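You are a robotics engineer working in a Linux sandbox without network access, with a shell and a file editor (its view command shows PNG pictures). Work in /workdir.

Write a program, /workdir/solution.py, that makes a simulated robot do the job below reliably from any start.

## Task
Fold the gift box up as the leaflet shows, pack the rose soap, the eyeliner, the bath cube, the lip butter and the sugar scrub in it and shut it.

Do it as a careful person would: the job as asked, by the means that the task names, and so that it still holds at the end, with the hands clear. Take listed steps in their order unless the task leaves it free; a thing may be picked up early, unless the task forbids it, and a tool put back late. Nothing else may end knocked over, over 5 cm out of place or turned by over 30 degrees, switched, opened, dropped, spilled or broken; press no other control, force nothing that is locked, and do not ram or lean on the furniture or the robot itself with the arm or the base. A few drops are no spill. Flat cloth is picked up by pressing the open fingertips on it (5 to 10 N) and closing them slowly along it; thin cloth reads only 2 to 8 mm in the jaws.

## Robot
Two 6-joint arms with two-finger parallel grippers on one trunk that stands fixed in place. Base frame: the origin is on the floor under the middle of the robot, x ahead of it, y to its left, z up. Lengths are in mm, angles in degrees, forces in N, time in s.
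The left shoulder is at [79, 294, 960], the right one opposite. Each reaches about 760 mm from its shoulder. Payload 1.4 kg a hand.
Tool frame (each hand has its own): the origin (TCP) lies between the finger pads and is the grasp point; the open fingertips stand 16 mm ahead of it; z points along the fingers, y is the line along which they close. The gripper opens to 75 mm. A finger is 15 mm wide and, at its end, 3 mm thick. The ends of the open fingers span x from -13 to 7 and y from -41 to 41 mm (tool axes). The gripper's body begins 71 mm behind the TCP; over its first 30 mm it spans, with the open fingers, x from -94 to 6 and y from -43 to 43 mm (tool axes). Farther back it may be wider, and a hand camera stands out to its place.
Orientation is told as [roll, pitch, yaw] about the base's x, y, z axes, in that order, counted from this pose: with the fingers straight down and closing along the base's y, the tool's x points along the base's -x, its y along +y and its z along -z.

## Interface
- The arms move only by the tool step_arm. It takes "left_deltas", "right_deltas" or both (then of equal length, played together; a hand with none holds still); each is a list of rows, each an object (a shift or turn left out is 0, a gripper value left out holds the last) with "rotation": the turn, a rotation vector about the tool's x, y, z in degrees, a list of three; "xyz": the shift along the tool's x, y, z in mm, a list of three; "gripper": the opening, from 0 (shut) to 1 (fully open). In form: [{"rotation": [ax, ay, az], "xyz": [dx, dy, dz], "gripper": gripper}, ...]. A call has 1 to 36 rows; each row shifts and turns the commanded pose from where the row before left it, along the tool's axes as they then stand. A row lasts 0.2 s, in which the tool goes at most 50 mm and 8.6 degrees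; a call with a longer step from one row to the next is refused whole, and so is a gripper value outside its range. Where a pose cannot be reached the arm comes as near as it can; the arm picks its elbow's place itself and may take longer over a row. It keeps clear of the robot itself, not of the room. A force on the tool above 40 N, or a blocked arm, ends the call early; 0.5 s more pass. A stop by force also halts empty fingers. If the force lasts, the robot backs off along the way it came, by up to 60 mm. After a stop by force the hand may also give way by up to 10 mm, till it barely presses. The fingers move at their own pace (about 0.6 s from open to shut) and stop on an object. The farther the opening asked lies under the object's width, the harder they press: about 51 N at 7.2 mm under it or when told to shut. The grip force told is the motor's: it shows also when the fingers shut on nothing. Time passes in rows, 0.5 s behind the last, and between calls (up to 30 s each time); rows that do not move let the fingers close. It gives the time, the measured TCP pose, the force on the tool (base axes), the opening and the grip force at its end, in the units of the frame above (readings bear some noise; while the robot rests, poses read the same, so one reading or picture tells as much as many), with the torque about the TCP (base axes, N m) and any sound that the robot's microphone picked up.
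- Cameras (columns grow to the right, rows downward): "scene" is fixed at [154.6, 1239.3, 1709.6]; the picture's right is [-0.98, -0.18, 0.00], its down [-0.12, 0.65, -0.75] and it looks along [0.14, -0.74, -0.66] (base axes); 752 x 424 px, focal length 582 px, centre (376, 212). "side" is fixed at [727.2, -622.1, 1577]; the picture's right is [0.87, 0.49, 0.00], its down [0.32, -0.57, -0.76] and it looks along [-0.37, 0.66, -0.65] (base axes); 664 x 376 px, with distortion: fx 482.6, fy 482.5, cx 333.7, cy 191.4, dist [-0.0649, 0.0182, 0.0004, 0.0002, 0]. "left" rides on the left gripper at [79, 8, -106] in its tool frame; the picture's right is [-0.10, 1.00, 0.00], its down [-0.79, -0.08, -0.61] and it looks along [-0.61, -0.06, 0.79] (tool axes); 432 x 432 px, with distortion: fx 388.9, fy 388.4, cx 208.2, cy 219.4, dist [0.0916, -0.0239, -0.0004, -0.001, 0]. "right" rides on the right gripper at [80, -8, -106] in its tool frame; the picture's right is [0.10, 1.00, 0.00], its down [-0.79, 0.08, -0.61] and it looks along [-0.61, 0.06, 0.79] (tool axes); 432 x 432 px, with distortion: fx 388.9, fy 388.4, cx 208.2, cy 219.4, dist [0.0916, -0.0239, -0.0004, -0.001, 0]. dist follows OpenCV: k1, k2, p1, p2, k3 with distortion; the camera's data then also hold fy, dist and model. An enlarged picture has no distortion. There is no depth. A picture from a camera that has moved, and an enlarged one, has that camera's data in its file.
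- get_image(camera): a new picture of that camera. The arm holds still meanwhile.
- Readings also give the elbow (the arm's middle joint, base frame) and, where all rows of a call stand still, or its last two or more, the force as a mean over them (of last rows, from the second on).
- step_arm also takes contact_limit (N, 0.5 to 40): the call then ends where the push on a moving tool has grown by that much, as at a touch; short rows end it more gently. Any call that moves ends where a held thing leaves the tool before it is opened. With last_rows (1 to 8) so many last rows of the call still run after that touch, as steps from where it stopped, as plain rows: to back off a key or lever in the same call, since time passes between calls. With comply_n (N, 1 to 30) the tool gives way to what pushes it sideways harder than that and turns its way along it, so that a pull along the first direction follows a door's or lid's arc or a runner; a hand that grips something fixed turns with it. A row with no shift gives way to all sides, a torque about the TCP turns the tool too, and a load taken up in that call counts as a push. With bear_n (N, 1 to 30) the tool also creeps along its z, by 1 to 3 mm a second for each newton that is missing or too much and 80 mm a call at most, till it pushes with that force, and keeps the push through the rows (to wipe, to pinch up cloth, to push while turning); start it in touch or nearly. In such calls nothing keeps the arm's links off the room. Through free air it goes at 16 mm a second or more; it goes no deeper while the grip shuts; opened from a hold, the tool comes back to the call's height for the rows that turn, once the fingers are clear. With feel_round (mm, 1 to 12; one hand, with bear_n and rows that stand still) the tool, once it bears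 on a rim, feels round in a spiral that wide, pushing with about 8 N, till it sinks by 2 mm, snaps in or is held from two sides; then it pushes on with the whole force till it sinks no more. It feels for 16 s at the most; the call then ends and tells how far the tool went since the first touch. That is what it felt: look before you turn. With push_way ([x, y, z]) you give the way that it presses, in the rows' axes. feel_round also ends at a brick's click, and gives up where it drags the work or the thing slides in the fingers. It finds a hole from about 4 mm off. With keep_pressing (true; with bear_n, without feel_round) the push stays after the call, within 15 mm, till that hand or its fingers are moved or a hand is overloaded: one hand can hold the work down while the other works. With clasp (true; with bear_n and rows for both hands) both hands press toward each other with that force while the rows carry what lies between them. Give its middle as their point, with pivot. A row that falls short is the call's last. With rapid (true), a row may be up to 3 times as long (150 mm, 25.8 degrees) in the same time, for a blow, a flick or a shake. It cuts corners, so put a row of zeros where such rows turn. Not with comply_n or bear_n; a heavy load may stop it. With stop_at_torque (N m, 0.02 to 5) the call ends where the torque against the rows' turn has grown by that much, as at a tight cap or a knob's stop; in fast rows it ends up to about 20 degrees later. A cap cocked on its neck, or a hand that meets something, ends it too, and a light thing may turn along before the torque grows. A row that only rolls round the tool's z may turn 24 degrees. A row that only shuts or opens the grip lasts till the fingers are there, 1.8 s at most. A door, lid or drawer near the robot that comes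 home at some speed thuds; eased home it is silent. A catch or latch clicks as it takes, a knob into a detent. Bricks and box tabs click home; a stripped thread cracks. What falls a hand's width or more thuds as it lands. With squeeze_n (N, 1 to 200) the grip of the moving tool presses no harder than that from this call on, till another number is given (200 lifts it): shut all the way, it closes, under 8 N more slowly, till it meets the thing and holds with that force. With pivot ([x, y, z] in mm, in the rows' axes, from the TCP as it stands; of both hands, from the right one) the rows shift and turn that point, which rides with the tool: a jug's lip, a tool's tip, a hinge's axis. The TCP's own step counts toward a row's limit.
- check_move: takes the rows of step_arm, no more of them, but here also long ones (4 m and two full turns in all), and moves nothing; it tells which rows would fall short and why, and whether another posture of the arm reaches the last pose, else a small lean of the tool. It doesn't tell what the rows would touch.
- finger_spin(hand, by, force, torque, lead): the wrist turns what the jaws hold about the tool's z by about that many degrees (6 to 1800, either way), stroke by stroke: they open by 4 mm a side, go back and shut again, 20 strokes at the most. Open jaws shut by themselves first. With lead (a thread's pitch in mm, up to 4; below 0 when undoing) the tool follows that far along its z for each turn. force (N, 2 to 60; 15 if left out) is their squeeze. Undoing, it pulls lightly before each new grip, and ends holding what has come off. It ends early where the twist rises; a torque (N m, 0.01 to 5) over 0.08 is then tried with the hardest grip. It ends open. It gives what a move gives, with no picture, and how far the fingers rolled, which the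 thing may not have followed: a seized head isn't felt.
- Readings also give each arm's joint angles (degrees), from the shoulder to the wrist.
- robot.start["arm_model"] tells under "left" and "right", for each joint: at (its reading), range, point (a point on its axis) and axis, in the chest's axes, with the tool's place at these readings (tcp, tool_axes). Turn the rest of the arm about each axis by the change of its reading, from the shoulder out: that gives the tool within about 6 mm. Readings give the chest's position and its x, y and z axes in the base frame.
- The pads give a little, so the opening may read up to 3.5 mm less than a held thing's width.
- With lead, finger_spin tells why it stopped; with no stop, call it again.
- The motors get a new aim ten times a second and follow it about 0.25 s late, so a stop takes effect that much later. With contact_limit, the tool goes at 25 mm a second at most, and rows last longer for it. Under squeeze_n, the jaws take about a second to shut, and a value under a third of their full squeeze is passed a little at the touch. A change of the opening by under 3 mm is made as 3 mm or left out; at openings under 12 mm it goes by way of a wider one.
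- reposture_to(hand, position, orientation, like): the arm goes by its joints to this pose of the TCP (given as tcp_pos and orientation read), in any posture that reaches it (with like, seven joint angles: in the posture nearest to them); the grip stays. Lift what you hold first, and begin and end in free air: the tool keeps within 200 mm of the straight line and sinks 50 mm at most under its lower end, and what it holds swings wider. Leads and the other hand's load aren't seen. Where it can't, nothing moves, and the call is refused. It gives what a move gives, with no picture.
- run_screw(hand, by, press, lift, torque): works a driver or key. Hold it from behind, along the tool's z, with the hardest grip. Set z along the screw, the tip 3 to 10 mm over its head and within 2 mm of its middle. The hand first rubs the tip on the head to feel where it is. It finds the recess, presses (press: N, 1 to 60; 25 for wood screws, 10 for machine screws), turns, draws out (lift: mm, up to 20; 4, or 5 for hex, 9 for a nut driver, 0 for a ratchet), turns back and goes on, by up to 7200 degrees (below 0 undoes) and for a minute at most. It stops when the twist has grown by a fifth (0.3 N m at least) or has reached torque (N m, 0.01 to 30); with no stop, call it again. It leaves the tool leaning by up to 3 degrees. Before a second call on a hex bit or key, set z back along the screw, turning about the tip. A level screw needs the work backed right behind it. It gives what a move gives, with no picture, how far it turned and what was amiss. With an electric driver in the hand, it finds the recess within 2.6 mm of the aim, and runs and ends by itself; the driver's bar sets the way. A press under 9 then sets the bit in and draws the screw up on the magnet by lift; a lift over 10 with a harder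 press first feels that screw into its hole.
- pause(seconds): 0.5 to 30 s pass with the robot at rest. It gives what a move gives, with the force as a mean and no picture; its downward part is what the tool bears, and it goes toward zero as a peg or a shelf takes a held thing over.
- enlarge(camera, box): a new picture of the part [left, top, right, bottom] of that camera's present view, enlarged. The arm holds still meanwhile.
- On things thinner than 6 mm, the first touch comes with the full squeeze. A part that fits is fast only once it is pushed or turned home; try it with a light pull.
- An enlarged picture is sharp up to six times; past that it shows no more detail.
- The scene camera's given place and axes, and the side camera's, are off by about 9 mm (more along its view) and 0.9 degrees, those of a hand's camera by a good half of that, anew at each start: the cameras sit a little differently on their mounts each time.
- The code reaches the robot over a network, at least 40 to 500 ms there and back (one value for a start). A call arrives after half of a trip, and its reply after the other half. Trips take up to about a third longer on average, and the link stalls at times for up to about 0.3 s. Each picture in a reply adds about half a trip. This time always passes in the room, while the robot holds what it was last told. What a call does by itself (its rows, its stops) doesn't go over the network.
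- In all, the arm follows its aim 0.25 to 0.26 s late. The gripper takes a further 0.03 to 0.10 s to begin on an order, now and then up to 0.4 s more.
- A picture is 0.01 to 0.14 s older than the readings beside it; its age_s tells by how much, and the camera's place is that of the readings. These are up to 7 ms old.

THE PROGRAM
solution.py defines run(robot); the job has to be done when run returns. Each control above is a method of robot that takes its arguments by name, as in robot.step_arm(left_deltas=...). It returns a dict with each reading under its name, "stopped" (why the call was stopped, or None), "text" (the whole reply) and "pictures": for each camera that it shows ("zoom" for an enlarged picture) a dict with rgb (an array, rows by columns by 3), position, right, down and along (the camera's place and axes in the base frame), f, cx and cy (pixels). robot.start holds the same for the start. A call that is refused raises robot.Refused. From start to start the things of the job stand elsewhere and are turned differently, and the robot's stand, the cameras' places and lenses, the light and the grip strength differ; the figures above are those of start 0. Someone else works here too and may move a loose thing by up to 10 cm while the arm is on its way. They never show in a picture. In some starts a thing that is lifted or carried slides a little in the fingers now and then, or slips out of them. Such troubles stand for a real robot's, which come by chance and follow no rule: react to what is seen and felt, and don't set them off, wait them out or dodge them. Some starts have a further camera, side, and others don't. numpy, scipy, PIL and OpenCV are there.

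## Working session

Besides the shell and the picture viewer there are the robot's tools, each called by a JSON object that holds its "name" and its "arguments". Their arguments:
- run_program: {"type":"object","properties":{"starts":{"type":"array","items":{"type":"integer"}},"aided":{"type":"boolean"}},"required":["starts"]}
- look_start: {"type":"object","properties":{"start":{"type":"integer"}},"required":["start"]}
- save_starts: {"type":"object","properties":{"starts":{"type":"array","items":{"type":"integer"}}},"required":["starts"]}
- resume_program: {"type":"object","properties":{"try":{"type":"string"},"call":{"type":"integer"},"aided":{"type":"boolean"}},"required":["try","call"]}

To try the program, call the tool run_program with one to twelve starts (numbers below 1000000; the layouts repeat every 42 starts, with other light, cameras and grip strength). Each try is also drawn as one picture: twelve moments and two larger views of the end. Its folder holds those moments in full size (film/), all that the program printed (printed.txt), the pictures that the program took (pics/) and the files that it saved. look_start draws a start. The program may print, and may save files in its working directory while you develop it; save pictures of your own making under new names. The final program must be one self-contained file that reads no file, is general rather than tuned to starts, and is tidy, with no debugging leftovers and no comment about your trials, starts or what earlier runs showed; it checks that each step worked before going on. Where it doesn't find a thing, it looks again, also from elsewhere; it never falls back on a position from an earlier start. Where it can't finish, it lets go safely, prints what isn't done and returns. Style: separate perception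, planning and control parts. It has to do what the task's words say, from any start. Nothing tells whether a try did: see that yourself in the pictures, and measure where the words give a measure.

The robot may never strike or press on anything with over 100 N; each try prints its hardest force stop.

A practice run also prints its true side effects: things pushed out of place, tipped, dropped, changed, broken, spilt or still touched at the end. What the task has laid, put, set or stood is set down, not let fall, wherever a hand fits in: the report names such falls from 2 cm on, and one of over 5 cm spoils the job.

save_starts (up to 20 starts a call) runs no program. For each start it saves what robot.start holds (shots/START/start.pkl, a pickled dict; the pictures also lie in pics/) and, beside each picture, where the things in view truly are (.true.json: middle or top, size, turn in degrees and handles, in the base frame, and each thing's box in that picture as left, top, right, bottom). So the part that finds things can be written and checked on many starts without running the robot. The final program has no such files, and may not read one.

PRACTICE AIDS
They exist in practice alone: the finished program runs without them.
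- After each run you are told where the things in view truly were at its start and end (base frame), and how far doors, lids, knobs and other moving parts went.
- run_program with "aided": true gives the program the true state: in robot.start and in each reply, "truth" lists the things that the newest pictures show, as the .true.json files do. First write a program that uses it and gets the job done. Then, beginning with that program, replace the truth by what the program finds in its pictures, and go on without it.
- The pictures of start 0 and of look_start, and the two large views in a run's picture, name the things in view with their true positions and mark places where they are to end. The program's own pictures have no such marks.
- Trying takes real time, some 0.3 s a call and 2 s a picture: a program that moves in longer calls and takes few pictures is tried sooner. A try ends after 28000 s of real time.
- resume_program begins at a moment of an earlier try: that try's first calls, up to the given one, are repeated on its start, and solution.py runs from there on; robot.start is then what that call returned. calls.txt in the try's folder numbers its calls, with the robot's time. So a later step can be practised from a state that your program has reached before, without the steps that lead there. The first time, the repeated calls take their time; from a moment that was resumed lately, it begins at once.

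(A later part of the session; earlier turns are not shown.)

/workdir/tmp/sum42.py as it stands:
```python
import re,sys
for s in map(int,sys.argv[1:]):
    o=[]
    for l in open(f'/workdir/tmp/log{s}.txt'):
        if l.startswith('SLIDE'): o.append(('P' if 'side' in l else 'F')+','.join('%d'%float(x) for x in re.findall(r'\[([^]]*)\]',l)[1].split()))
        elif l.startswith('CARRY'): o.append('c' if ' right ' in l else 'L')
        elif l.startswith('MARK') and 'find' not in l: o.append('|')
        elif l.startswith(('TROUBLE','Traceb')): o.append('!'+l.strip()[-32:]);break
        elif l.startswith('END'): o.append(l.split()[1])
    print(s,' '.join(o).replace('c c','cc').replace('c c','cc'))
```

{"name": "run_program", "arguments": {"starts": [41,18,12,21,1,37], "aided": true}}

```text
start 41: the program ran to its end; ended at 1784 s after 811 calls; force stops 0; side effects: none; picture: runs/048_start41/film.png
truly, at the start (base frame, mm): gift box middle [411.0, 112.0, 741.0], turned 10.0 degrees; rose soap middle [337.0, -253.0, 750.0], turned -133.0 degrees; gift box inside top [410.0, 114.0, 743.0], turned 10.0 degrees; eyeliner middle [428.0, -165.0, 749.0], turned 24.0 degrees; bath cube middle [513.0, -164.0, 750.0], turned 62.0 degrees; lip butter middle [505.0, -251.0, 749.0], turned 114.0 degrees; sugar scrub middle [630.0, -242.0, 750.0], turned 136.0 degrees; gift box left front ear middle [323.0, -17.0, 741.0], turned to -0.0 degrees (shut 90.0, open 0.0); gift box left side middle [304.0, 94.0, 741.0], turned to -0.0 degrees (shut 90.0, open 0.0); gift box front wall middle [430.0, 1.0, 741.0], turned to -0.0 degrees (shut 90.0, open 0.0); gift box wall top middle [435.0, -29.0, 741.0], turned to -0.0 degrees (shut 90.0, open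 0.0); gift box left back ear middle [285.0, 205.0, 741.0], turned to 0.0 degrees (shut 90.0, open 0.0); gift box inner wall middle [440.0, -58.0, 741.0], turned to -0.0 degrees (shut 90.0, open 0.0); gift box back wall middle [392.0, 224.0, 741.0], turned to -0.0 degrees (shut 90.0, open 0.0); gift box right front ear middle [536.0, 19.0, 741.0], turned to -0.0 degrees (shut 90.0, open 0.0); gift box right side middle [517.0, 130.0, 741.0], turned to -0.0 degrees (shut 90.0, open 0.0)
truly, at the end (base frame, mm): gift box middle [431.0, 21.0, 741.0], turned 14.0 degrees; rose soap middle [393.0, 50.0, 753.0], turned -166.0 degrees; gift box inside top [431.0, 23.0, 743.0], turned 14.0 degrees; eyeliner middle [442.0, -28.0, 752.0], turned 13.0 degrees; bath cube middle [456.0, 66.0, 753.0], turned 103.0 degrees; lip butter middle [404.0, 1.0, 753.0], turned 127.0 degrees; sugar scrub middle [464.0, 16.0, 753.0], turned -180.0 degrees; gift box lid flap middle [416.0, 81.0, 955.0], turned to 34.2 degrees (shut 90.0, open 0.0); gift box wall top middle [451.0, -60.0, 795.0], turned to 78.5 degrees (shut 90.0, open 0.0); gift box left front ear middle [401.0, -72.0, 768.0], turned to 89.6 degrees (shut 90.0, open 0.0); gift box front wall middle [452.0, -63.0, 768.0], turned to 89.6 degrees (shut 90.0, open 0.0); gift box inner wall middle [450.0, -56.0, 770.0], turned to 100.5 degrees (shut 90.0, open 0.0); gift box lid middle [408.0, 117.0, 862.0], turned to 53.5 degrees (shut 90.0, open 0.0); gift box left lid wing middle [340.0, 79.0, 860.0], turned to 96.0 degrees (shut 90.0, open 0.0); gift box right lid wing middle [487.0, 116.0, 860.0], turned to 90.2 degrees (shut 90.0, open 0.0); gift box left side middle [352.0, 2.0, 768.0], turned to 89.7 degrees (shut 90.0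, open 0.0)
truly, parts that move: gift box left front ear turns from 90 (shut) to 0 (open) degrees: -0 at the start, -7.7 to 164.7 on the way, 89.6 at the end; gift box left side turns from 90 (shut) to 0 (open) degrees: -0 at the start, -0 to 139.9 on the way, 89.7 at the end; gift box front wall turns from 90 (shut) to 0 (open) degrees: -0 at the start, -0.2 to 90.6 on the way, 89.6 at the end; gift box wall top turns from 90 (shut) to 0 (open) degrees: -0 at the start, -0 to 80.4 on the way, 78.5 at the end; gift box left back ear turns from 90 (shut) to 0 (open) degrees: 0 at the start, -7.9 to 155.8 on the way, 87.5 at the end; gift box inner wall turns from 90 (shut) to 0 (open) degrees: -0 at the start, -0 to 124 on the way, 100.5 at the end; gift box back wall turns from 90 (shut) to 0 (open) degrees: -0 at the start, -0.3 to 90.6 on the way, 51.1 at the end; gift box right front ear turns from 90 (shut) to 0 (open) degrees: -0 at the start, -27.8 to 150.2 on the way, 89.6 at the end

start 18: the program ran to its end; ended at 1925 s after 962 calls; force stops 1, the hardest at 49 N; side effects: gift lid is still touched; picture: runs/048_start18/film.png
truly, at the start (base frame, mm): gift box middle [385.0, 137.0, 741.0], turned 7.0 degrees; rose soap middle [220.0, -183.0, 750.0], turned 49.0 degrees; gift box inside top [385.0, 138.0, 743.0], turned 7.0 degrees; eyeliner middle [393.0, -234.0, 749.0], turned 74.0 degrees; bath cube middle [443.0, -151.0, 750.0], turned 73.0 degrees; lip butter middle [270.0, -301.0, 749.0], turned -22.0 degrees; sugar scrub middle [377.0, -125.0, 750.0], turned -86.0 degrees; gift box left front ear middle [292.0, 11.0, 741.0], turned to -0.0 degrees (shut 90.0, open 0.0); gift box left side middle [278.0, 123.0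, 741.0], turned to -0.0 degrees (shut 90.0, open 0.0); gift box front wall middle [399.0, 24.0, 741.0], turned to -0.0 degrees (shut 90.0, open 0.0); gift box wall top middle [403.0, -5.0, 741.0], turned to -0.0 degrees (shut 90.0, open 0.0); gift box inner wall middle [407.0, -35.0, 741.0], turned to -0.0 degrees (shut 90.0, open 0.0); gift box left back ear middle [264.0, 235.0, 741.0], turned to 0.0 degrees (shut 90.0, open 0.0); gift box right front ear middle [506.0, 39.0, 741.0], turned to -0.0 degrees (shut 90.0, open 0.0); gift box back wall middle [371.0, 249.0, 741.0], turned to -0.0 degrees (shut 90.0, open 0.0); gift box right side middle [492.0, 150.0, 741.0], turned to -0.0 degrees (shut 90.0, open 0.0)
truly, at the end (base frame, mm): gift box middle [465.0, -97.0, 741.0], turned 56.0 degrees; rose soap middle [423.0, -104.0, 753.0], turned 54.0 degrees; gift box inside top [463.0, -96.0, 743.0], turned 56.0 degrees; eyeliner middle [519.0, -136.0, 752.0], turned 56.0 degrees; bath cube middle [460.0, -49.0, 753.0], turned 147.0 degrees; lip butter middle [473.0, -151.0, 753.0], turned 28.0 degrees; sugar scrub middle [509.0, -96.0, 753.0], turned 176.0 degrees; gift box lid middle [417.0, -65.0, 857.0], turned to 56.3 degrees (shut 90.0, open 0.0); gift box left lid wing middle [389.0, -139.0, 848.0], turned to 88.7 degrees (shut 90.0, open 0.0); gift box lid flap middle [475.0, -104.0, 925.0], turned to 49.0 degrees (shut 90.0, open 0.0); gift box right lid wing middle [476.0, -12.0, 848.0], turned to 89.8 degrees (shut 90.0, open 0.0); gift box left back ear middle [366.0, -93.0, 768.0], turned to 88.6 degrees (shut 90.0, open 0.0); gift box back wall middle [385.0, -43.0, 766.0], turned to 69.5 degrees (shut 90.0, open 0.0); gift box left side middle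 [419.0, -164.0, 768.0], turned to 90.5 degrees (shut 90.0, open 0.0); gift box right back ear middle [424.0, -7.0, 767.0], turned to 89.0 degrees (shut 90.0, open 0.0); gift box wall top middle [534.0, -144.0, 794.0], turned to 93.1 degrees (shut 90.0, open 0.0)
truly, parts that move: gift box left front ear turns from 90 (shut) to 0 (open) degrees: -0 at the start, -10.5 to 165.2 on the way, 89.6 at the end; gift box left side turns from 90 (shut) to 0 (open) degrees: -0 at the start, -0 to 141.2 on the way, 90.5 at the end; gift box front wall turns from 90 (shut) to 0 (open) degrees: -0 at the start, -0.1 to 90.6 on the way, 89.5 at the end; gift box wall top turns from 90 (shut) to 0 (open) degrees: -0 at the start, -0 to 94.5 on the way, 93.1 at the end; gift box inner wall turns from 90 (shut) to 0 (open) degrees: -0 at the start, -0 to 125.3 on the way, 86.1 at the end; gift box left back ear turns from 90 (shut) to 0 (open) degrees: 0 at the start, -10.7 to 146.8 on the way, 88.6 at the end; gift box right front ear turns from 90 (shut) to 0 (open) degrees: -0 at the start, -27.8 to 158.3 on the way, 89.6 at the end; gift box back wall turns from 90 (shut) to 0 (open) degrees: -0 at the start, -0.5 to 90.7 on the way, 69.5 at the end

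start 12: the program ran to its end; ended at 789 s after 349 calls; force stops 1, the hardest at 40 N; side effects: none; picture: runs/048_start12/film.png
truly, at the start (base frame, mm): gift box middle [389.0, 325.0, 741.0], turned -13.0 degrees; rose soap middle [325.0, 76.0, 750.0], turned -16.0 degrees; gift box inside top [389.0, 326.0, 743.0], turned -13.0 degrees; eyeliner middle [418.0, -15.0, 749.0], turned -83.0 degrees; bath cube middle [526.0, -25.0, 750.0], turned 76.0 degrees; lip butter middle [332.0, -76.0, 749.0], turned 85.0 degrees; sugar scrub middle [520.0, -106.0, 750.0], turned 136.0 degrees; gift box inner wall middle [350.0, 156.0, 741.0], turned to -0.0 degrees (shut 90.0, open 0.0); gift box wall top middle [357.0, 185.0, 741.0], turned to -0.0 degrees (shut 90.0, open 0.0); gift box left front ear middle [259.0, 239.0, 741.0], turned to -0.0 degrees (shut 90.0, open 0.0); gift box front wall middle [364.0, 214.0, 741.0], turned to -0.0 degrees (shut 90.0, open 0.0); gift box left side middle [283.0, 349.0, 741.0], turned to -0.0 degrees (shut 90.0, open 0.0); gift box right front ear middle [469.0, 191.0, 741.0], turned to -0.0 degrees (shut 90.0, open 0.0); gift box right side middle [494.0, 300.0, 741.0], turned to -0.0 degrees (shut 90.0, open 0.0); gift box left back ear middle [309.0, 458.0, 741.0], turned to 0.0 degrees (shut 90.0, open 0.0); gift box back wall middle [414.0, 435.0, 741.0], turned to -0.0 degrees (shut 90.0, open 0.0)
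truly, at the end (base frame, mm): gift box middle [353.0, 348.0, 742.0], turned -8.0 degrees; rose soap middle [325.0, 76.0, 750.0], turned -16.0 degrees; gift box inside top [354.0, 349.0, 743.0], turned -8.0 degrees; eyeliner middle [418.0, -15.0, 749.0], turned -83.0 degrees; bath cube middle [526.0, -25.0, 750.0], turned 76.0 degrees; sugar scrub middle [520.0, -106.0, 750.0], turned 136.0 degrees; gift box left front ear middle [248.0, 249.0, 767.0], turned to 0.1 degrees (shut 90.0, open 0.0); gift box front wall middle [337.0, 235.0, 742.0], turned to -0.9 degrees (shut 90.0, open 0.0); gift box wall top middle [333.0, 206.0, 742.0], turned to -0.5 degrees (shut 90.0, open 0.0); gift box inner wall middle [329.0, 177.0, 746.0], turned to 12.0 degrees (shut 90.0, open 0.0); gift box right front ear middle [401.0, 255.0, 775.0], turned to 86.6 degrees (shut 90.0, open 0.0); gift box left side middle [264.0, 361.0, 767.0], turned to 70.9 degrees (shut 90.0, open 0.0); gift box right back ear middle [425.0, 424.0, 775.0], turned to 84.1 degrees (shut 90.0, open 0.0); gift box left back ear middle [304.0, 444.0, 776.0], turned to 80.6 degrees (shut 90.0, open 0.0); gift box right side middle [441.0, 335.0, 768.0], turned to 75.3 degrees (shut 90.0, open 0.0); gift box back wall middle [370.0, 460.0, 741.0], turned to 0.2 degrees (shut 90.0, open 0.0)
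truly, parts that move: gift box inner wall turns from 90 (shut) to 0 (open) degrees: -0 at the start, -0 to 46.6 on the way, 12 at the end; gift box wall top turns from 90 (shut) to 0 (open) degrees: -0 at the start, -4 to 7.9 on the way, -0.5 at the end; gift box left front ear turns from 90 (shut) to 0 (open) degrees: -0 at the start, -9.6 to 0.1 on the way, 0.1 at the end; gift box front wall turns from 90 (shut) to 0 (open) degrees: -0 at the start, -2.6 to 0.9 on the way, -0.9 at the end; gift box left side turns from 90 (shut) to 0 (open) degrees: -0 at the start, -0 to 140.8 on the way, 70.9 at the end; gift box right front ear turns from 90 (shut) to 0 (open) degrees: -0 at the start, -21.2 to 154.1 on the way, 86.6 at the end; gift box right side turns from 90 (shut) to 0 (open) degrees: -0 at the start, -0 to 145.8 on the way, 75.3 at the end; gift box left back ear turns from 90 (shut) to 0 (open) degrees: 0 at the start, -9.8 to 144 on the way, 80.6 at the end

start 21: the program ran to its end; ended at 1999 s after 953 calls; force stops 0; side effects: none; picture: runs/048_start21/film.png
truly, at the start (base frame, mm): gift box middle [308.0, 177.0, 741.0], turned 5.0 degrees; rose soap middle [243.0, -198.0, 750.0], turned 103.0 degrees; gift box inside top [308.0, 179.0, 743.0], turned 5.0 degrees; eyeliner middle [475.0, -122.0, 749.0], turned 175.0 degrees; bath cube middle [434.0, -67.0, 750.0], turned -98.0 degrees; lip butter middle [271.0, -96.0, 749.0], turned 163.0 degrees; sugar scrub middle [365.0, -156.0, 750.0], turned 91.0 degrees; gift box front wall middle [318.0, 65.0, 741.0], turned to -0.0 degrees (shut 90.0, open 0.0); gift box wall top middle [320.0, 35.0, 741.0], turned to -0.0 degrees (shut 90.0, open 0.0); gift box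 inner wall middle [322.0, 5.0, 741.0], turned to -0.0 degrees (shut 90.0, open 0.0); gift box left front ear middle [210.0, 57.0, 741.0], turned to -0.0 degrees (shut 90.0, open 0.0); gift box left side middle [201.0, 169.0, 741.0], turned to -0.0 degrees (shut 90.0, open 0.0); gift box right front ear middle [425.0, 74.0, 741.0], turned to -0.0 degrees (shut 90.0, open 0.0); gift box right side middle [416.0, 186.0, 741.0], turned to -0.0 degrees (shut 90.0, open 0.0); gift box back wall middle [299.0, 290.0, 741.0], turned to -0.0 degrees (shut 90.0, open 0.0); gift box left back ear middle [192.0, 281.0, 741.0], turned to 0.0 degrees (shut 90.0, open 0.0)
truly, at the end (base frame, mm): gift box middle [419.0, -104.0, 741.0], turned 0.0 degrees; rose soap middle [390.0, -97.0, 753.0], turned -162.0 degrees; gift box inside top [419.0, -103.0, 743.0], turned 0.0 degrees; eyeliner middle [416.0, -168.0, 752.0], turned 178.0 degrees; bath cube middle [455.0, -99.0, 753.0], turned -112.0 degrees; lip butter middle [391.0, -138.0, 752.0], turned 165.0 degrees; sugar scrub middle [442.0, -138.0, 753.0], turned 94.0 degrees
truly, parts that move: gift box front wall turns from 90 (shut) to 0 (open) degrees: -0 at the start, -0.1 to 91.4 on the way, 89.7 at the end; gift box wall top turns from 90 (shut) to 0 (open) degrees: -0 at the start, -0 to 90.8 on the way, 75.6 at the end; gift box inner wall turns from 90 (shut) to 0 (open) degrees: -0 at the start, -0 to 123.7 on the way, 103.4 at the end; gift box left front ear turns from 90 (shut) to 0 (open) degrees: -0 at the start, -8 to 165 on the way, 89.9 at the end; gift box left side turns from 90 (shut) to 0 (open) degrees: -0 at the start, -0 to 140 on the way, 88.4 at the end; gift box right front ear turns from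 90 (shut) to 0 (open) degrees: -0 at the start, -26.5 to 123.7 on the way, 89.9 at the end; gift box right side turns from 90 (shut) to 0 (open) degrees: -0 at the start, -0 to 147.6 on the way, 88.4 at the end; gift box back wall turns from 90 (shut) to 0 (open) degrees: -0 at the start, -0.2 to 24.2 on the way, 9.7 at the end

start 1: the program ran to its end; ended at 2180 s after 935 calls; force stops 0; side effects: none; picture: runs/048_start1/film.png
truly, at the start (base frame, mm): gift box middle [514.0, 307.0, 741.0], turned -5.0 degrees; rose soap middle [423.0, 58.0, 750.0], turned 80.0 degrees; gift box inside top [514.0, 308.0, 743.0], turned -5.0 degrees; eyeliner middle [664.0, -37.0, 749.0], turned -127.0 degrees; bath cube middle [524.0, 3.0, 750.0], turned 167.0 degrees; lip butter middle [441.0, -175.0, 749.0], turned -13.0 degrees; sugar scrub middle [460.0, -98.0, 750.0], turned 48.0 degrees; gift box left front ear middle [396.0, 204.0, 741.0], turned to -0.0 degrees (shut 90.0, open 0.0); gift box left side middle [406.0, 316.0, 741.0], turned to -0.0 degrees (shut 90.0, open 0.0); gift box inner wall middle [499.0, 135.0, 741.0], turned to -0.0 degrees (shut 90.0, open 0.0); gift box wall top middle [501.0, 164.0, 741.0], turned to -0.0 degrees (shut 90.0, open 0.0); gift box front wall middle [504.0, 194.0, 741.0], turned to -0.0 degrees (shut 90.0, open 0.0); gift box left back ear middle [416.0, 428.0, 741.0], turned to 0.0 degrees (shut 90.0, open 0.0); gift box right front ear middle [612.0, 185.0, 741.0], turned to -0.0 degrees (shut 90.0, open 0.0); gift box back wall middle [523.0, 420.0, 741.0], turned to -0.0 degrees (shut 90.0, open 0.0); gift box right side middle [621.0, 297.0, 741.0], turned to -0.0 degrees (shut 90.0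, open 0.0)
truly, at the end (base frame, mm): gift box middle [367.0, 56.0, 741.0], turned -3.0 degrees; rose soap middle [335.0, 96.0, 753.0], turned -2.0 degrees; gift box inside top [367.0, 57.0, 743.0], turned -3.0 degrees; eyeliner middle [368.0, 5.0, 752.0], turned 177.0 degrees; bath cube middle [405.0, 94.0, 753.0], turned 178.0 degrees; lip butter middle [338.0, 46.0, 753.0], turned -14.0 degrees; sugar scrub middle [396.0, 47.0, 753.0], turned 45.0 degrees; gift box wall top middle [363.0, -28.0, 795.0], turned to 87.9 degrees (shut 90.0, open 0.0); gift box lid flap middle [371.0, 120.0, 955.0], turned to 34.0 degrees (shut 90.0, open 0.0); gift box right front ear middle [415.0, -30.0, 768.0], turned to 89.6 degrees (shut 90.0, open 0.0); gift box front wall middle [363.0, -31.0, 768.0], turned to 89.5 degrees (shut 90.0, open 0.0); gift box inner wall middle [363.0, -24.0, 769.0], turned to 91.4 degrees (shut 90.0, open 0.0); gift box left front ear middle [310.0, -25.0, 768.0], turned to 89.6 degrees (shut 90.0, open 0.0); gift box left lid wing middle [295.0, 139.0, 860.0], turned to 89.9 degrees (shut 90.0, open 0.0); gift box lid middle [373.0, 156.0, 861.0], turned to 54.2 degrees (shut 90.0, open 0.0); gift box right side middle [449.0, 51.0, 768.0], turned to 89.1 degrees (shut 90.0, open 0.0)
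truly, parts that move: gift box left front ear turns from 90 (shut) to 0 (open) degrees: -0 at the start, -4.5 to 166.8 on the way, 89.6 at the end; gift box left side turns from 90 (shut) to 0 (open) degrees: -0 at the start, -0 to 136.7 on the way, 89.1 at the end; gift box inner wall turns from 90 (shut) to 0 (open) degrees: -0 at the start, -0 to 123.8 on the way, 91.4 at the end; gift box wall top turns from 90 (shut) to 0 (open) degrees: -0 at the start, -0 to 89.6 on the way, 87.9 at the end; gift box front wall turns from 90 (shut) to 0 (open) degrees: -0 at the start, -0.1 to 92.2 on the way, 89.5 at the end; gift box left back ear turns from 90 (shut) to 0 (open) degrees: 0 at the start, -4.5 to 150.6 on the way, 89.5 at the end; gift box right front ear turns from 90 (shut) to 0 (open) degrees: -0 at the start, -15.1 to 122.6 on the way, 89.6 at the end; gift box back wall turns from 90 (shut) to 0 (open) degrees: -0 at the start, -1 to 90.4 on the way, 50.1 at the end

start 37: the program ran to its end; ended at 371 s after 190 calls; force stops 0; side effects: none; picture: runs/048_start37/film.png
truly, at the start (base frame, mm): gift box middle [493.0, 233.0, 741.0], turned -19.0 degrees; rose soap middle [325.0, -47.0, 750.0], turned -81.0 degrees; gift box inside top [493.0, 235.0, 743.0], turned -19.0 degrees; eyeliner middle [630.0, -138.0, 749.0], turned 176.0 degrees; bath cube middle [515.0, -36.0, 750.0], turned -55.0 degrees; lip butter middle [389.0, -179.0, 749.0], turned -6.0 degrees; sugar scrub middle [613.0, -78.0, 750.0], turned 70.0 degrees; gift box left front ear middle [354.0, 162.0, 741.0], turned to -0.0 degrees (shut 90.0, open 0.0); gift box inner wall middle [437.0, 70.0, 741.0], turned to -0.0 degrees (shut 90.0, open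 0.0); gift box wall top middle [447.0, 98.0, 741.0], turned to -0.0 degrees (shut 90.0, open 0.0); gift box front wall middle [456.0, 126.0, 741.0], turned to -0.0 degrees (shut 90.0, open 0.0); gift box left side middle [390.0, 268.0, 741.0], turned to -0.0 degrees (shut 90.0, open 0.0); gift box right front ear middle [559.0, 92.0, 741.0], turned to -0.0 degrees (shut 90.0, open 0.0); gift box left back ear middle [427.0, 375.0, 741.0], turned to 0.0 degrees (shut 90.0, open 0.0); gift box right side middle [595.0, 198.0, 741.0], turned to -0.0 degrees (shut 90.0, open 0.0); gift box back wall middle [529.0, 341.0, 741.0], turned to -0.0 degrees (shut 90.0, open 0.0)
truly, at the end (base frame, mm): gift box middle [493.0, 233.0, 741.0], turned -19.0 degrees; rose soap middle [325.0, -47.0, 750.0], turned -81.0 degrees; gift box inside top [493.0, 235.0, 743.0], turned -19.0 degrees; eyeliner middle [630.0, -138.0, 749.0], turned 176.0 degrees; bath cube middle [515.0, -36.0, 750.0], turned -55.0 degrees; lip butter middle [389.0, -179.0, 749.0], turned -6.0 degrees; sugar scrub middle [613.0, -78.0, 750.0], turned 70.0 degrees; gift box left front ear middle [354.0, 162.0, 741.0], turned to -0.0 degrees (shut 90.0, open 0.0); gift box left side middle [390.0, 268.0, 741.0], turned to -0.0 degrees (shut 90.0, open 0.0); gift box front wall middle [456.0, 126.0, 741.0], turned to -0.0 degrees (shut 90.0, open 0.0); gift box wall top middle [447.0, 98.0, 741.0], turned to -0.0 degrees (shut 90.0, open 0.0); gift box inner wall middle [437.0, 70.0, 741.0], turned to -0.0 degrees (shut 90.0, open 0.0); gift box left back ear middle [427.0, 375.0, 741.0], turned to 0.0 degrees (shut 90.0, open 0.0); gift box back wall middle [529.0, 341.0, 741.0], turned to -0.0 degrees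 (shut 90.0, open 0.0); gift box right front ear middle [559.0, 92.0, 741.0], turned to -0.0 degrees (shut 90.0, open 0.0); gift box right side middle [595.0, 198.0, 741.0], turned to -0.0 degrees (shut 90.0, open 0.0)
truly, parts that move: gift box left front ear turns from 90 (shut) to 0 (open) degrees: -0 at the start, -0 to -0 on the way, -0 at the end; gift box inner wall turns from 90 (shut) to 0 (open) degrees: -0 at the start, -0 to -0 on the way, -0 at the end; gift box wall top turns from 90 (shut) to 0 (open) degrees: -0 at the start, -0 to -0 on the way, -0 at the end; gift box front wall turns from 90 (shut) to 0 (open) degrees: -0 at the start, -0 to -0 on the way, -0 at the end; gift box left side turns from 90 (shut) to 0 (open) degrees: -0 at the start, -0 to -0 on the way, -0 at the end; gift box right front ear turns from 90 (shut) to 0 (open) degrees: -0 at the start, -0 to -0 on the way, -0 at the end; gift box left back ear turns from 90 (shut) to 0 (open) degrees: 0 at the start, 0 to 0 on the way, 0 at the end; gift box right side turns from 90 (shut) to 0 (open) degrees: -0 at the start, -0 to -0 on the way, -0 at the end
```

```bash
cd /workdir; for d in runs/048_*; do echo "== $d"; grep -E "^(MARK|TROUBLE|END|Traceback|Not done)" $d/log.txt | cut -c1-60 | sed -E 's/^MARK ([a-z_]+) ([0-9]+) (t[0-9]+).*/\1 \2/' | paste -sd'|'; grep -c WRONG $d/log.txt; grep -c SEEN $d/log.txt; done
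```

```text
== runs/048_start1
find_box 25|find_gifts 60|TROUBLE 190 the left side doesn't stay up|fold_sides 308|fold_ears 444|roll_front 528|fold_lid_flaps 695|raise_back 733|pack 847|TROUBLE 894 the box can't be made out|TROUBLE 897 the hands find no room to shut the lid|TROUBLE 918 the box can't be made out|TROUBLE 921 the hands find no room to shut the lid|TROUBLE 927 the hands find no room to shut the lid|TROUBLE 935 the hands find no room to shut the lid|Not done: shut the lid, draw the hands back. Reason: the han|END t2180 367,56,-3 fro=90 inn=91 lfe=90 lw=90 lid=54 rfe=90
14
50
== runs/048_start12
find_box 25|TROUBLE 64 the eyeliner can't be found|find_gifts 88|fold_sides 218|TROUBLE 319 the hands find no way to carry the eyeliner|TROUBLE 343 the hands find no way to carry the eyeliner|TROUBLE 346 the hands find no way to carry the eyeliner|TROUBLE 349 the hands find no way to carry the eyeliner|Not done: fold the ears in, roll the front wall, fold the li|END t789 353,348,-8 inn=12 lbe=81 ls=71 rbe=84 rfe=87 rs=75
4
21
== runs/048_start18
find_box 25|TROUBLE 59 the rose soap can't be found|find_gifts 91|fold_sides 224|fold_ears 328|roll_front 402|TROUBLE 560 the box can't be made out|fold_lid_flaps 617|raise_back 675|pack 776|TROUBLE 802 the left hand was stopped|TROUBLE 824 the box can't be made out|TROUBLE 871 the box can't be made out|TROUBLE 922 the box can't be made out|TROUBLE 925 the hands find no room to shut the lid|TROUBLE 946 the box can't be made out|TROUBLE 949 the hands find no room to shut the lid|TROUBLE 962 the hands find no room to shut the lid|Not done: shut the lid, draw the hands back. Reason: the han|END t1925 465,-97,56 bac=70 lbe=89 ls=90 lw=89 lid=56 rbe=89
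14
39
== runs/048_start21
find_box 25|find_gifts 39|fold_sides 163|TROUBLE 220 the box can't be made out|fold_ears 306|roll_front 388|TROUBLE 415 the box can't be made out|TROUBLE 471 the box can't be made out|TROUBLE 543 the box can't be made out|TROUBLE 612 the box can't be made out|fold_lid_flaps 645|TROUBLE 709 the box can't be made out|raise_back 712|pack 810|TROUBLE 855 the box can't be made out|TROUBLE 903 the box can't be made out|TROUBLE 948 the box can't be made out|shut 951|END t1999 419,-104,0 
17
41
== runs/048_start37
find_box 25|TROUBLE 62 the eyeliner can't be found|TROUBLE 104 the eyeliner can't be found|TROUBLE 146 the eyeliner can't be found|TROUBLE 190 the eyeliner can't be found|Not done: find the gifts, fold the sides up, fold the ears i|END t371 493,233,-19 
0
3
== runs/048_start41
find_box 25|find_gifts 38|fold_sides 168|fold_ears 277|roll_front 347|fold_lid_flaps 549|raise_back 590|pack 680|TROUBLE 729 the box can't be made out|TROUBLE 777 the box can't be made out|TROUBLE 780 the hands find no room to shut the lid|TROUBLE 783 the hands find no room to shut the lid|TROUBLE 794 the hands find no room to shut the lid|TROUBLE 811 the hands find no room to shut the lid|Not done: shut the lid, draw the hands back. Reason: the han|END t1784 431,21,14 fro=90 inn=100 lfe=90 ls=90 lw=96 lid=54
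17
41
```

```bash
cd /workdir
python3 tmp/sum42.py $(seq 0 41) 2>&1 | grep -E '!|F[0-9]|rror' | cut -c1-130; pgrep -f fake.py | wc -l; for s in 41 1; do echo "== $s"; grep -A200 "^MARK pack" runs/048_start$s/log.txt | grep -v -E "move #|touch #" | sed -E 's/ +/ /g; s/([lr][bf]e|fro|inn|top)=[0-9]* ?//g; s/ t[0-9]+ / /; s/tilt[-0-9.]* //; s/w0.0\/0 g[0-9]* //' | head -17 | cut -c1-150; done
```

```text
0 | cc L P355,135,-10 !nd no way to carry the rose soap
12 | c L !nd no way to carry the rose soap
13 | c P375,225,-10 c P355,135,-10 !nd no way to carry the bath cube
14 c !nd no way to carry the bath cube
15 | !ind no way to carry the eyeliner
26 | !nd no way to carry the bath cube
33 | c P395,135,-20 | c P395,135,0 | | P375,45,-10 | !nd no way to carry the rose soap
35 | P395,225,0 c L P375,90,-10 !nd no way to carry the rose soap
39 | c !nd no way to carry the bath cube
0
== 41
MARK pack 680 389,94,10 lw=96 rs=89 tuc=64
PLAN 680 1s r at [ -4 -77 58] z [-0. 0.5 -0.9] x [-0.9 0.4 0.2] c-5 | l at [ 1 264 63] z [-0. -0.6 -0.8] x [-0.5 -0.7 0.5] c9 | r at [ 0 -84 123] z [-
 insist #687 r [ -2.8 -78.2 61.7] F [ 1 3 17] | 389,94,10 ls=89 rs=89 tuc=64
 insist #691 l [ -2.8 -12.4 125.9] F [0 2 4] | 389,94,10 lw=96 lid=55 rw=91 tuc=64
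 insist #692 l [ 0.9 43.5 89.8] F [-1 -1 3] | 389,94,10 bac=88 lw=96 lid=58 tuc=60
 insist #693 r [ -1.7 -127.9 150.2] F [-1 -1 -2] | 389,94,10 bac=88 lw=96 lid=58 rs=89 rw=91 tuc=60
 insist #694 l [-0.8 39.6 78.5] F [-2 1 2] | 389,94,10 bac=90 ls=89 lw=96 lid=65 rs=89 rw=91 tuc=60
 look #696 right 0.48 [-10. 1.4 -0.2] rbe-5
 insist #700 r [ -2. -70.1 91.1] F [ 0 -2 0] | 387,105,10 bac=86 lw=96 lid=75 rw=91 tuc=85
 insist #701 r [ -1.9 -80.3 57.6] F [ 1 -8 3] | 387,106,10 bac=91 lw=96 lid=73 tuc=91
 insist #701 l [-0.8 33.5 75.6] F [-2 14 24] | 387,106,10 bac=91 lw=96 lid=73 tuc=91
 insist #702 r [ -3.1 -119.3 104.5] F [ 1 0 -1] | 388,99,10 bac=90 lw=96 lid=80 rw=91 tuc=66
 insist #703 l [ -4.9 -44.8 67.8] F [-2 1 1] | 396,40,10 bac=90 lw=96 lid=82 rw=91 tuc=52
 insist #704 l [ -2.7 -49.9 61.2] F [-2 6 16] | 398,35,9 bac=90 lw=96 lid=88 rw=91 tuc=17
 insist #706 l [ -6.2 -50.4 131.4] F [-1 0 -1] | 398,35,9 lw=96 lid=75 rw=91 tuc=36
 look #707 scene 0.18 [-19. 60.4 0.8] tuc+50 lid+13 lw-8
 look #709 right 0.20 [-19. 60.4 -0.2] bac+7 tuc+49 lid+30 lw-8
== 1
MARK pack 847 359,88,0 ls=89 rs=89 tuc=60
PLAN 847 1s r at [ -4 -77 58] z [ 0. 0.5 -0.9] x [-0.9 0.4 0.2] c-5 | l at [ 1 264 63] z [-0. -0.6 -0.8] x [-0.5 -0.7 0.5] c9 | r at [ -1 -84 125] z [
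 insist #855 r [ -5.1 -74.5 57.2] F [-1 3 15] | 359,88,0 ls=89 lw=90 rs=89 tuc=60
 insist #859 l [ 3.7 -6. 131.7] F [-3 7 7] | 359,88,0 lw=90 lid=59 rw=88 tuc=49
 insist #860 l [ 7.3 29.6 103.4] F [0 0 8] | 359,88,0 lw=90 lid=61 rw=87 tuc=40
 insist #861 r [ -5.3 -121.9 144. ] F [ 0 2 -2] | 359,88,0 bac=85 lw=90 lid=61 rs=89 rw=87 tuc=51
 insist #862 l [ 5.3 36. 82.6] F [-2 0 3] | 359,88,0 bac=90 lw=90 lid=62 rs=89 rw=87 tuc=51
 look #864 right 0.26 [-4.6 3.8 0.5] lbe-7 lw-34 tuc+7
 insist #867 r [ 2.8 -67.5 96.3] F [-3 -3 1] | 362,104,1 bac=86 lw=90 lid=75 rw=88 tuc=71
 insist #868 r [ 0.9 -74.2 64.2] F [-1 -5 2] | 362,104,1 bac=87 lid=86 rw=88 tuc=52
 insist #868 l [ 5.2 31.4 67.2] F [-2 4 4] | 362,104,1 bac=87 lid=86 rw=88 tuc=52
 insist #869 r [ 1.8 -112.9 112.3] F [ 2 1 -1] | 362,104,1 bac=89 lw=90 lid=85 rs=89 rw=88 tuc=53
 insist #870 l [ 4. -45.3 70.5] F [-4 1 2] | 361,54,0 ls=89 lw=90 lid=83 rs=89 rw=88 tuc=51
 insist #871 l [ 4.2 -47. 61.5] F [ 0 7 17] | 361,53,0 ls=89 lw=90 lid=88 rs=89 rw=88 tuc=4
 insist #873 l [ 8.1 -47.6 135.3] F [ 2 -1 -2] | 361,53,0 lw=90 lid=75 rw=88 tuc=27
 look #874 scene 0.31 [-6.6 38.8 0.5] lid+13 tuc+58
 look #876 right 0.23 [-6.6 38.8 0.5] lid+27 tuc+57
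```

```bash
cd /workdir; ls; wc -l src/*.py
```

```text
dev
dev2
pics
runs
shots
solution.py
src
start0
tmp
   205 src/a_geometry.py
   169 src/b_robot.py
   221 src/c_box.py
   198 src/d_views.py
   237 src/e_belief.py
    78 src/f_things.py
   168 src/g_paths.py
   211 src/h_folds.py
   169 src/i_pairs.py
   350 src/j_lid.py
   167 src/k_hands.py
   497 src/m_job.py
  2670 total
```

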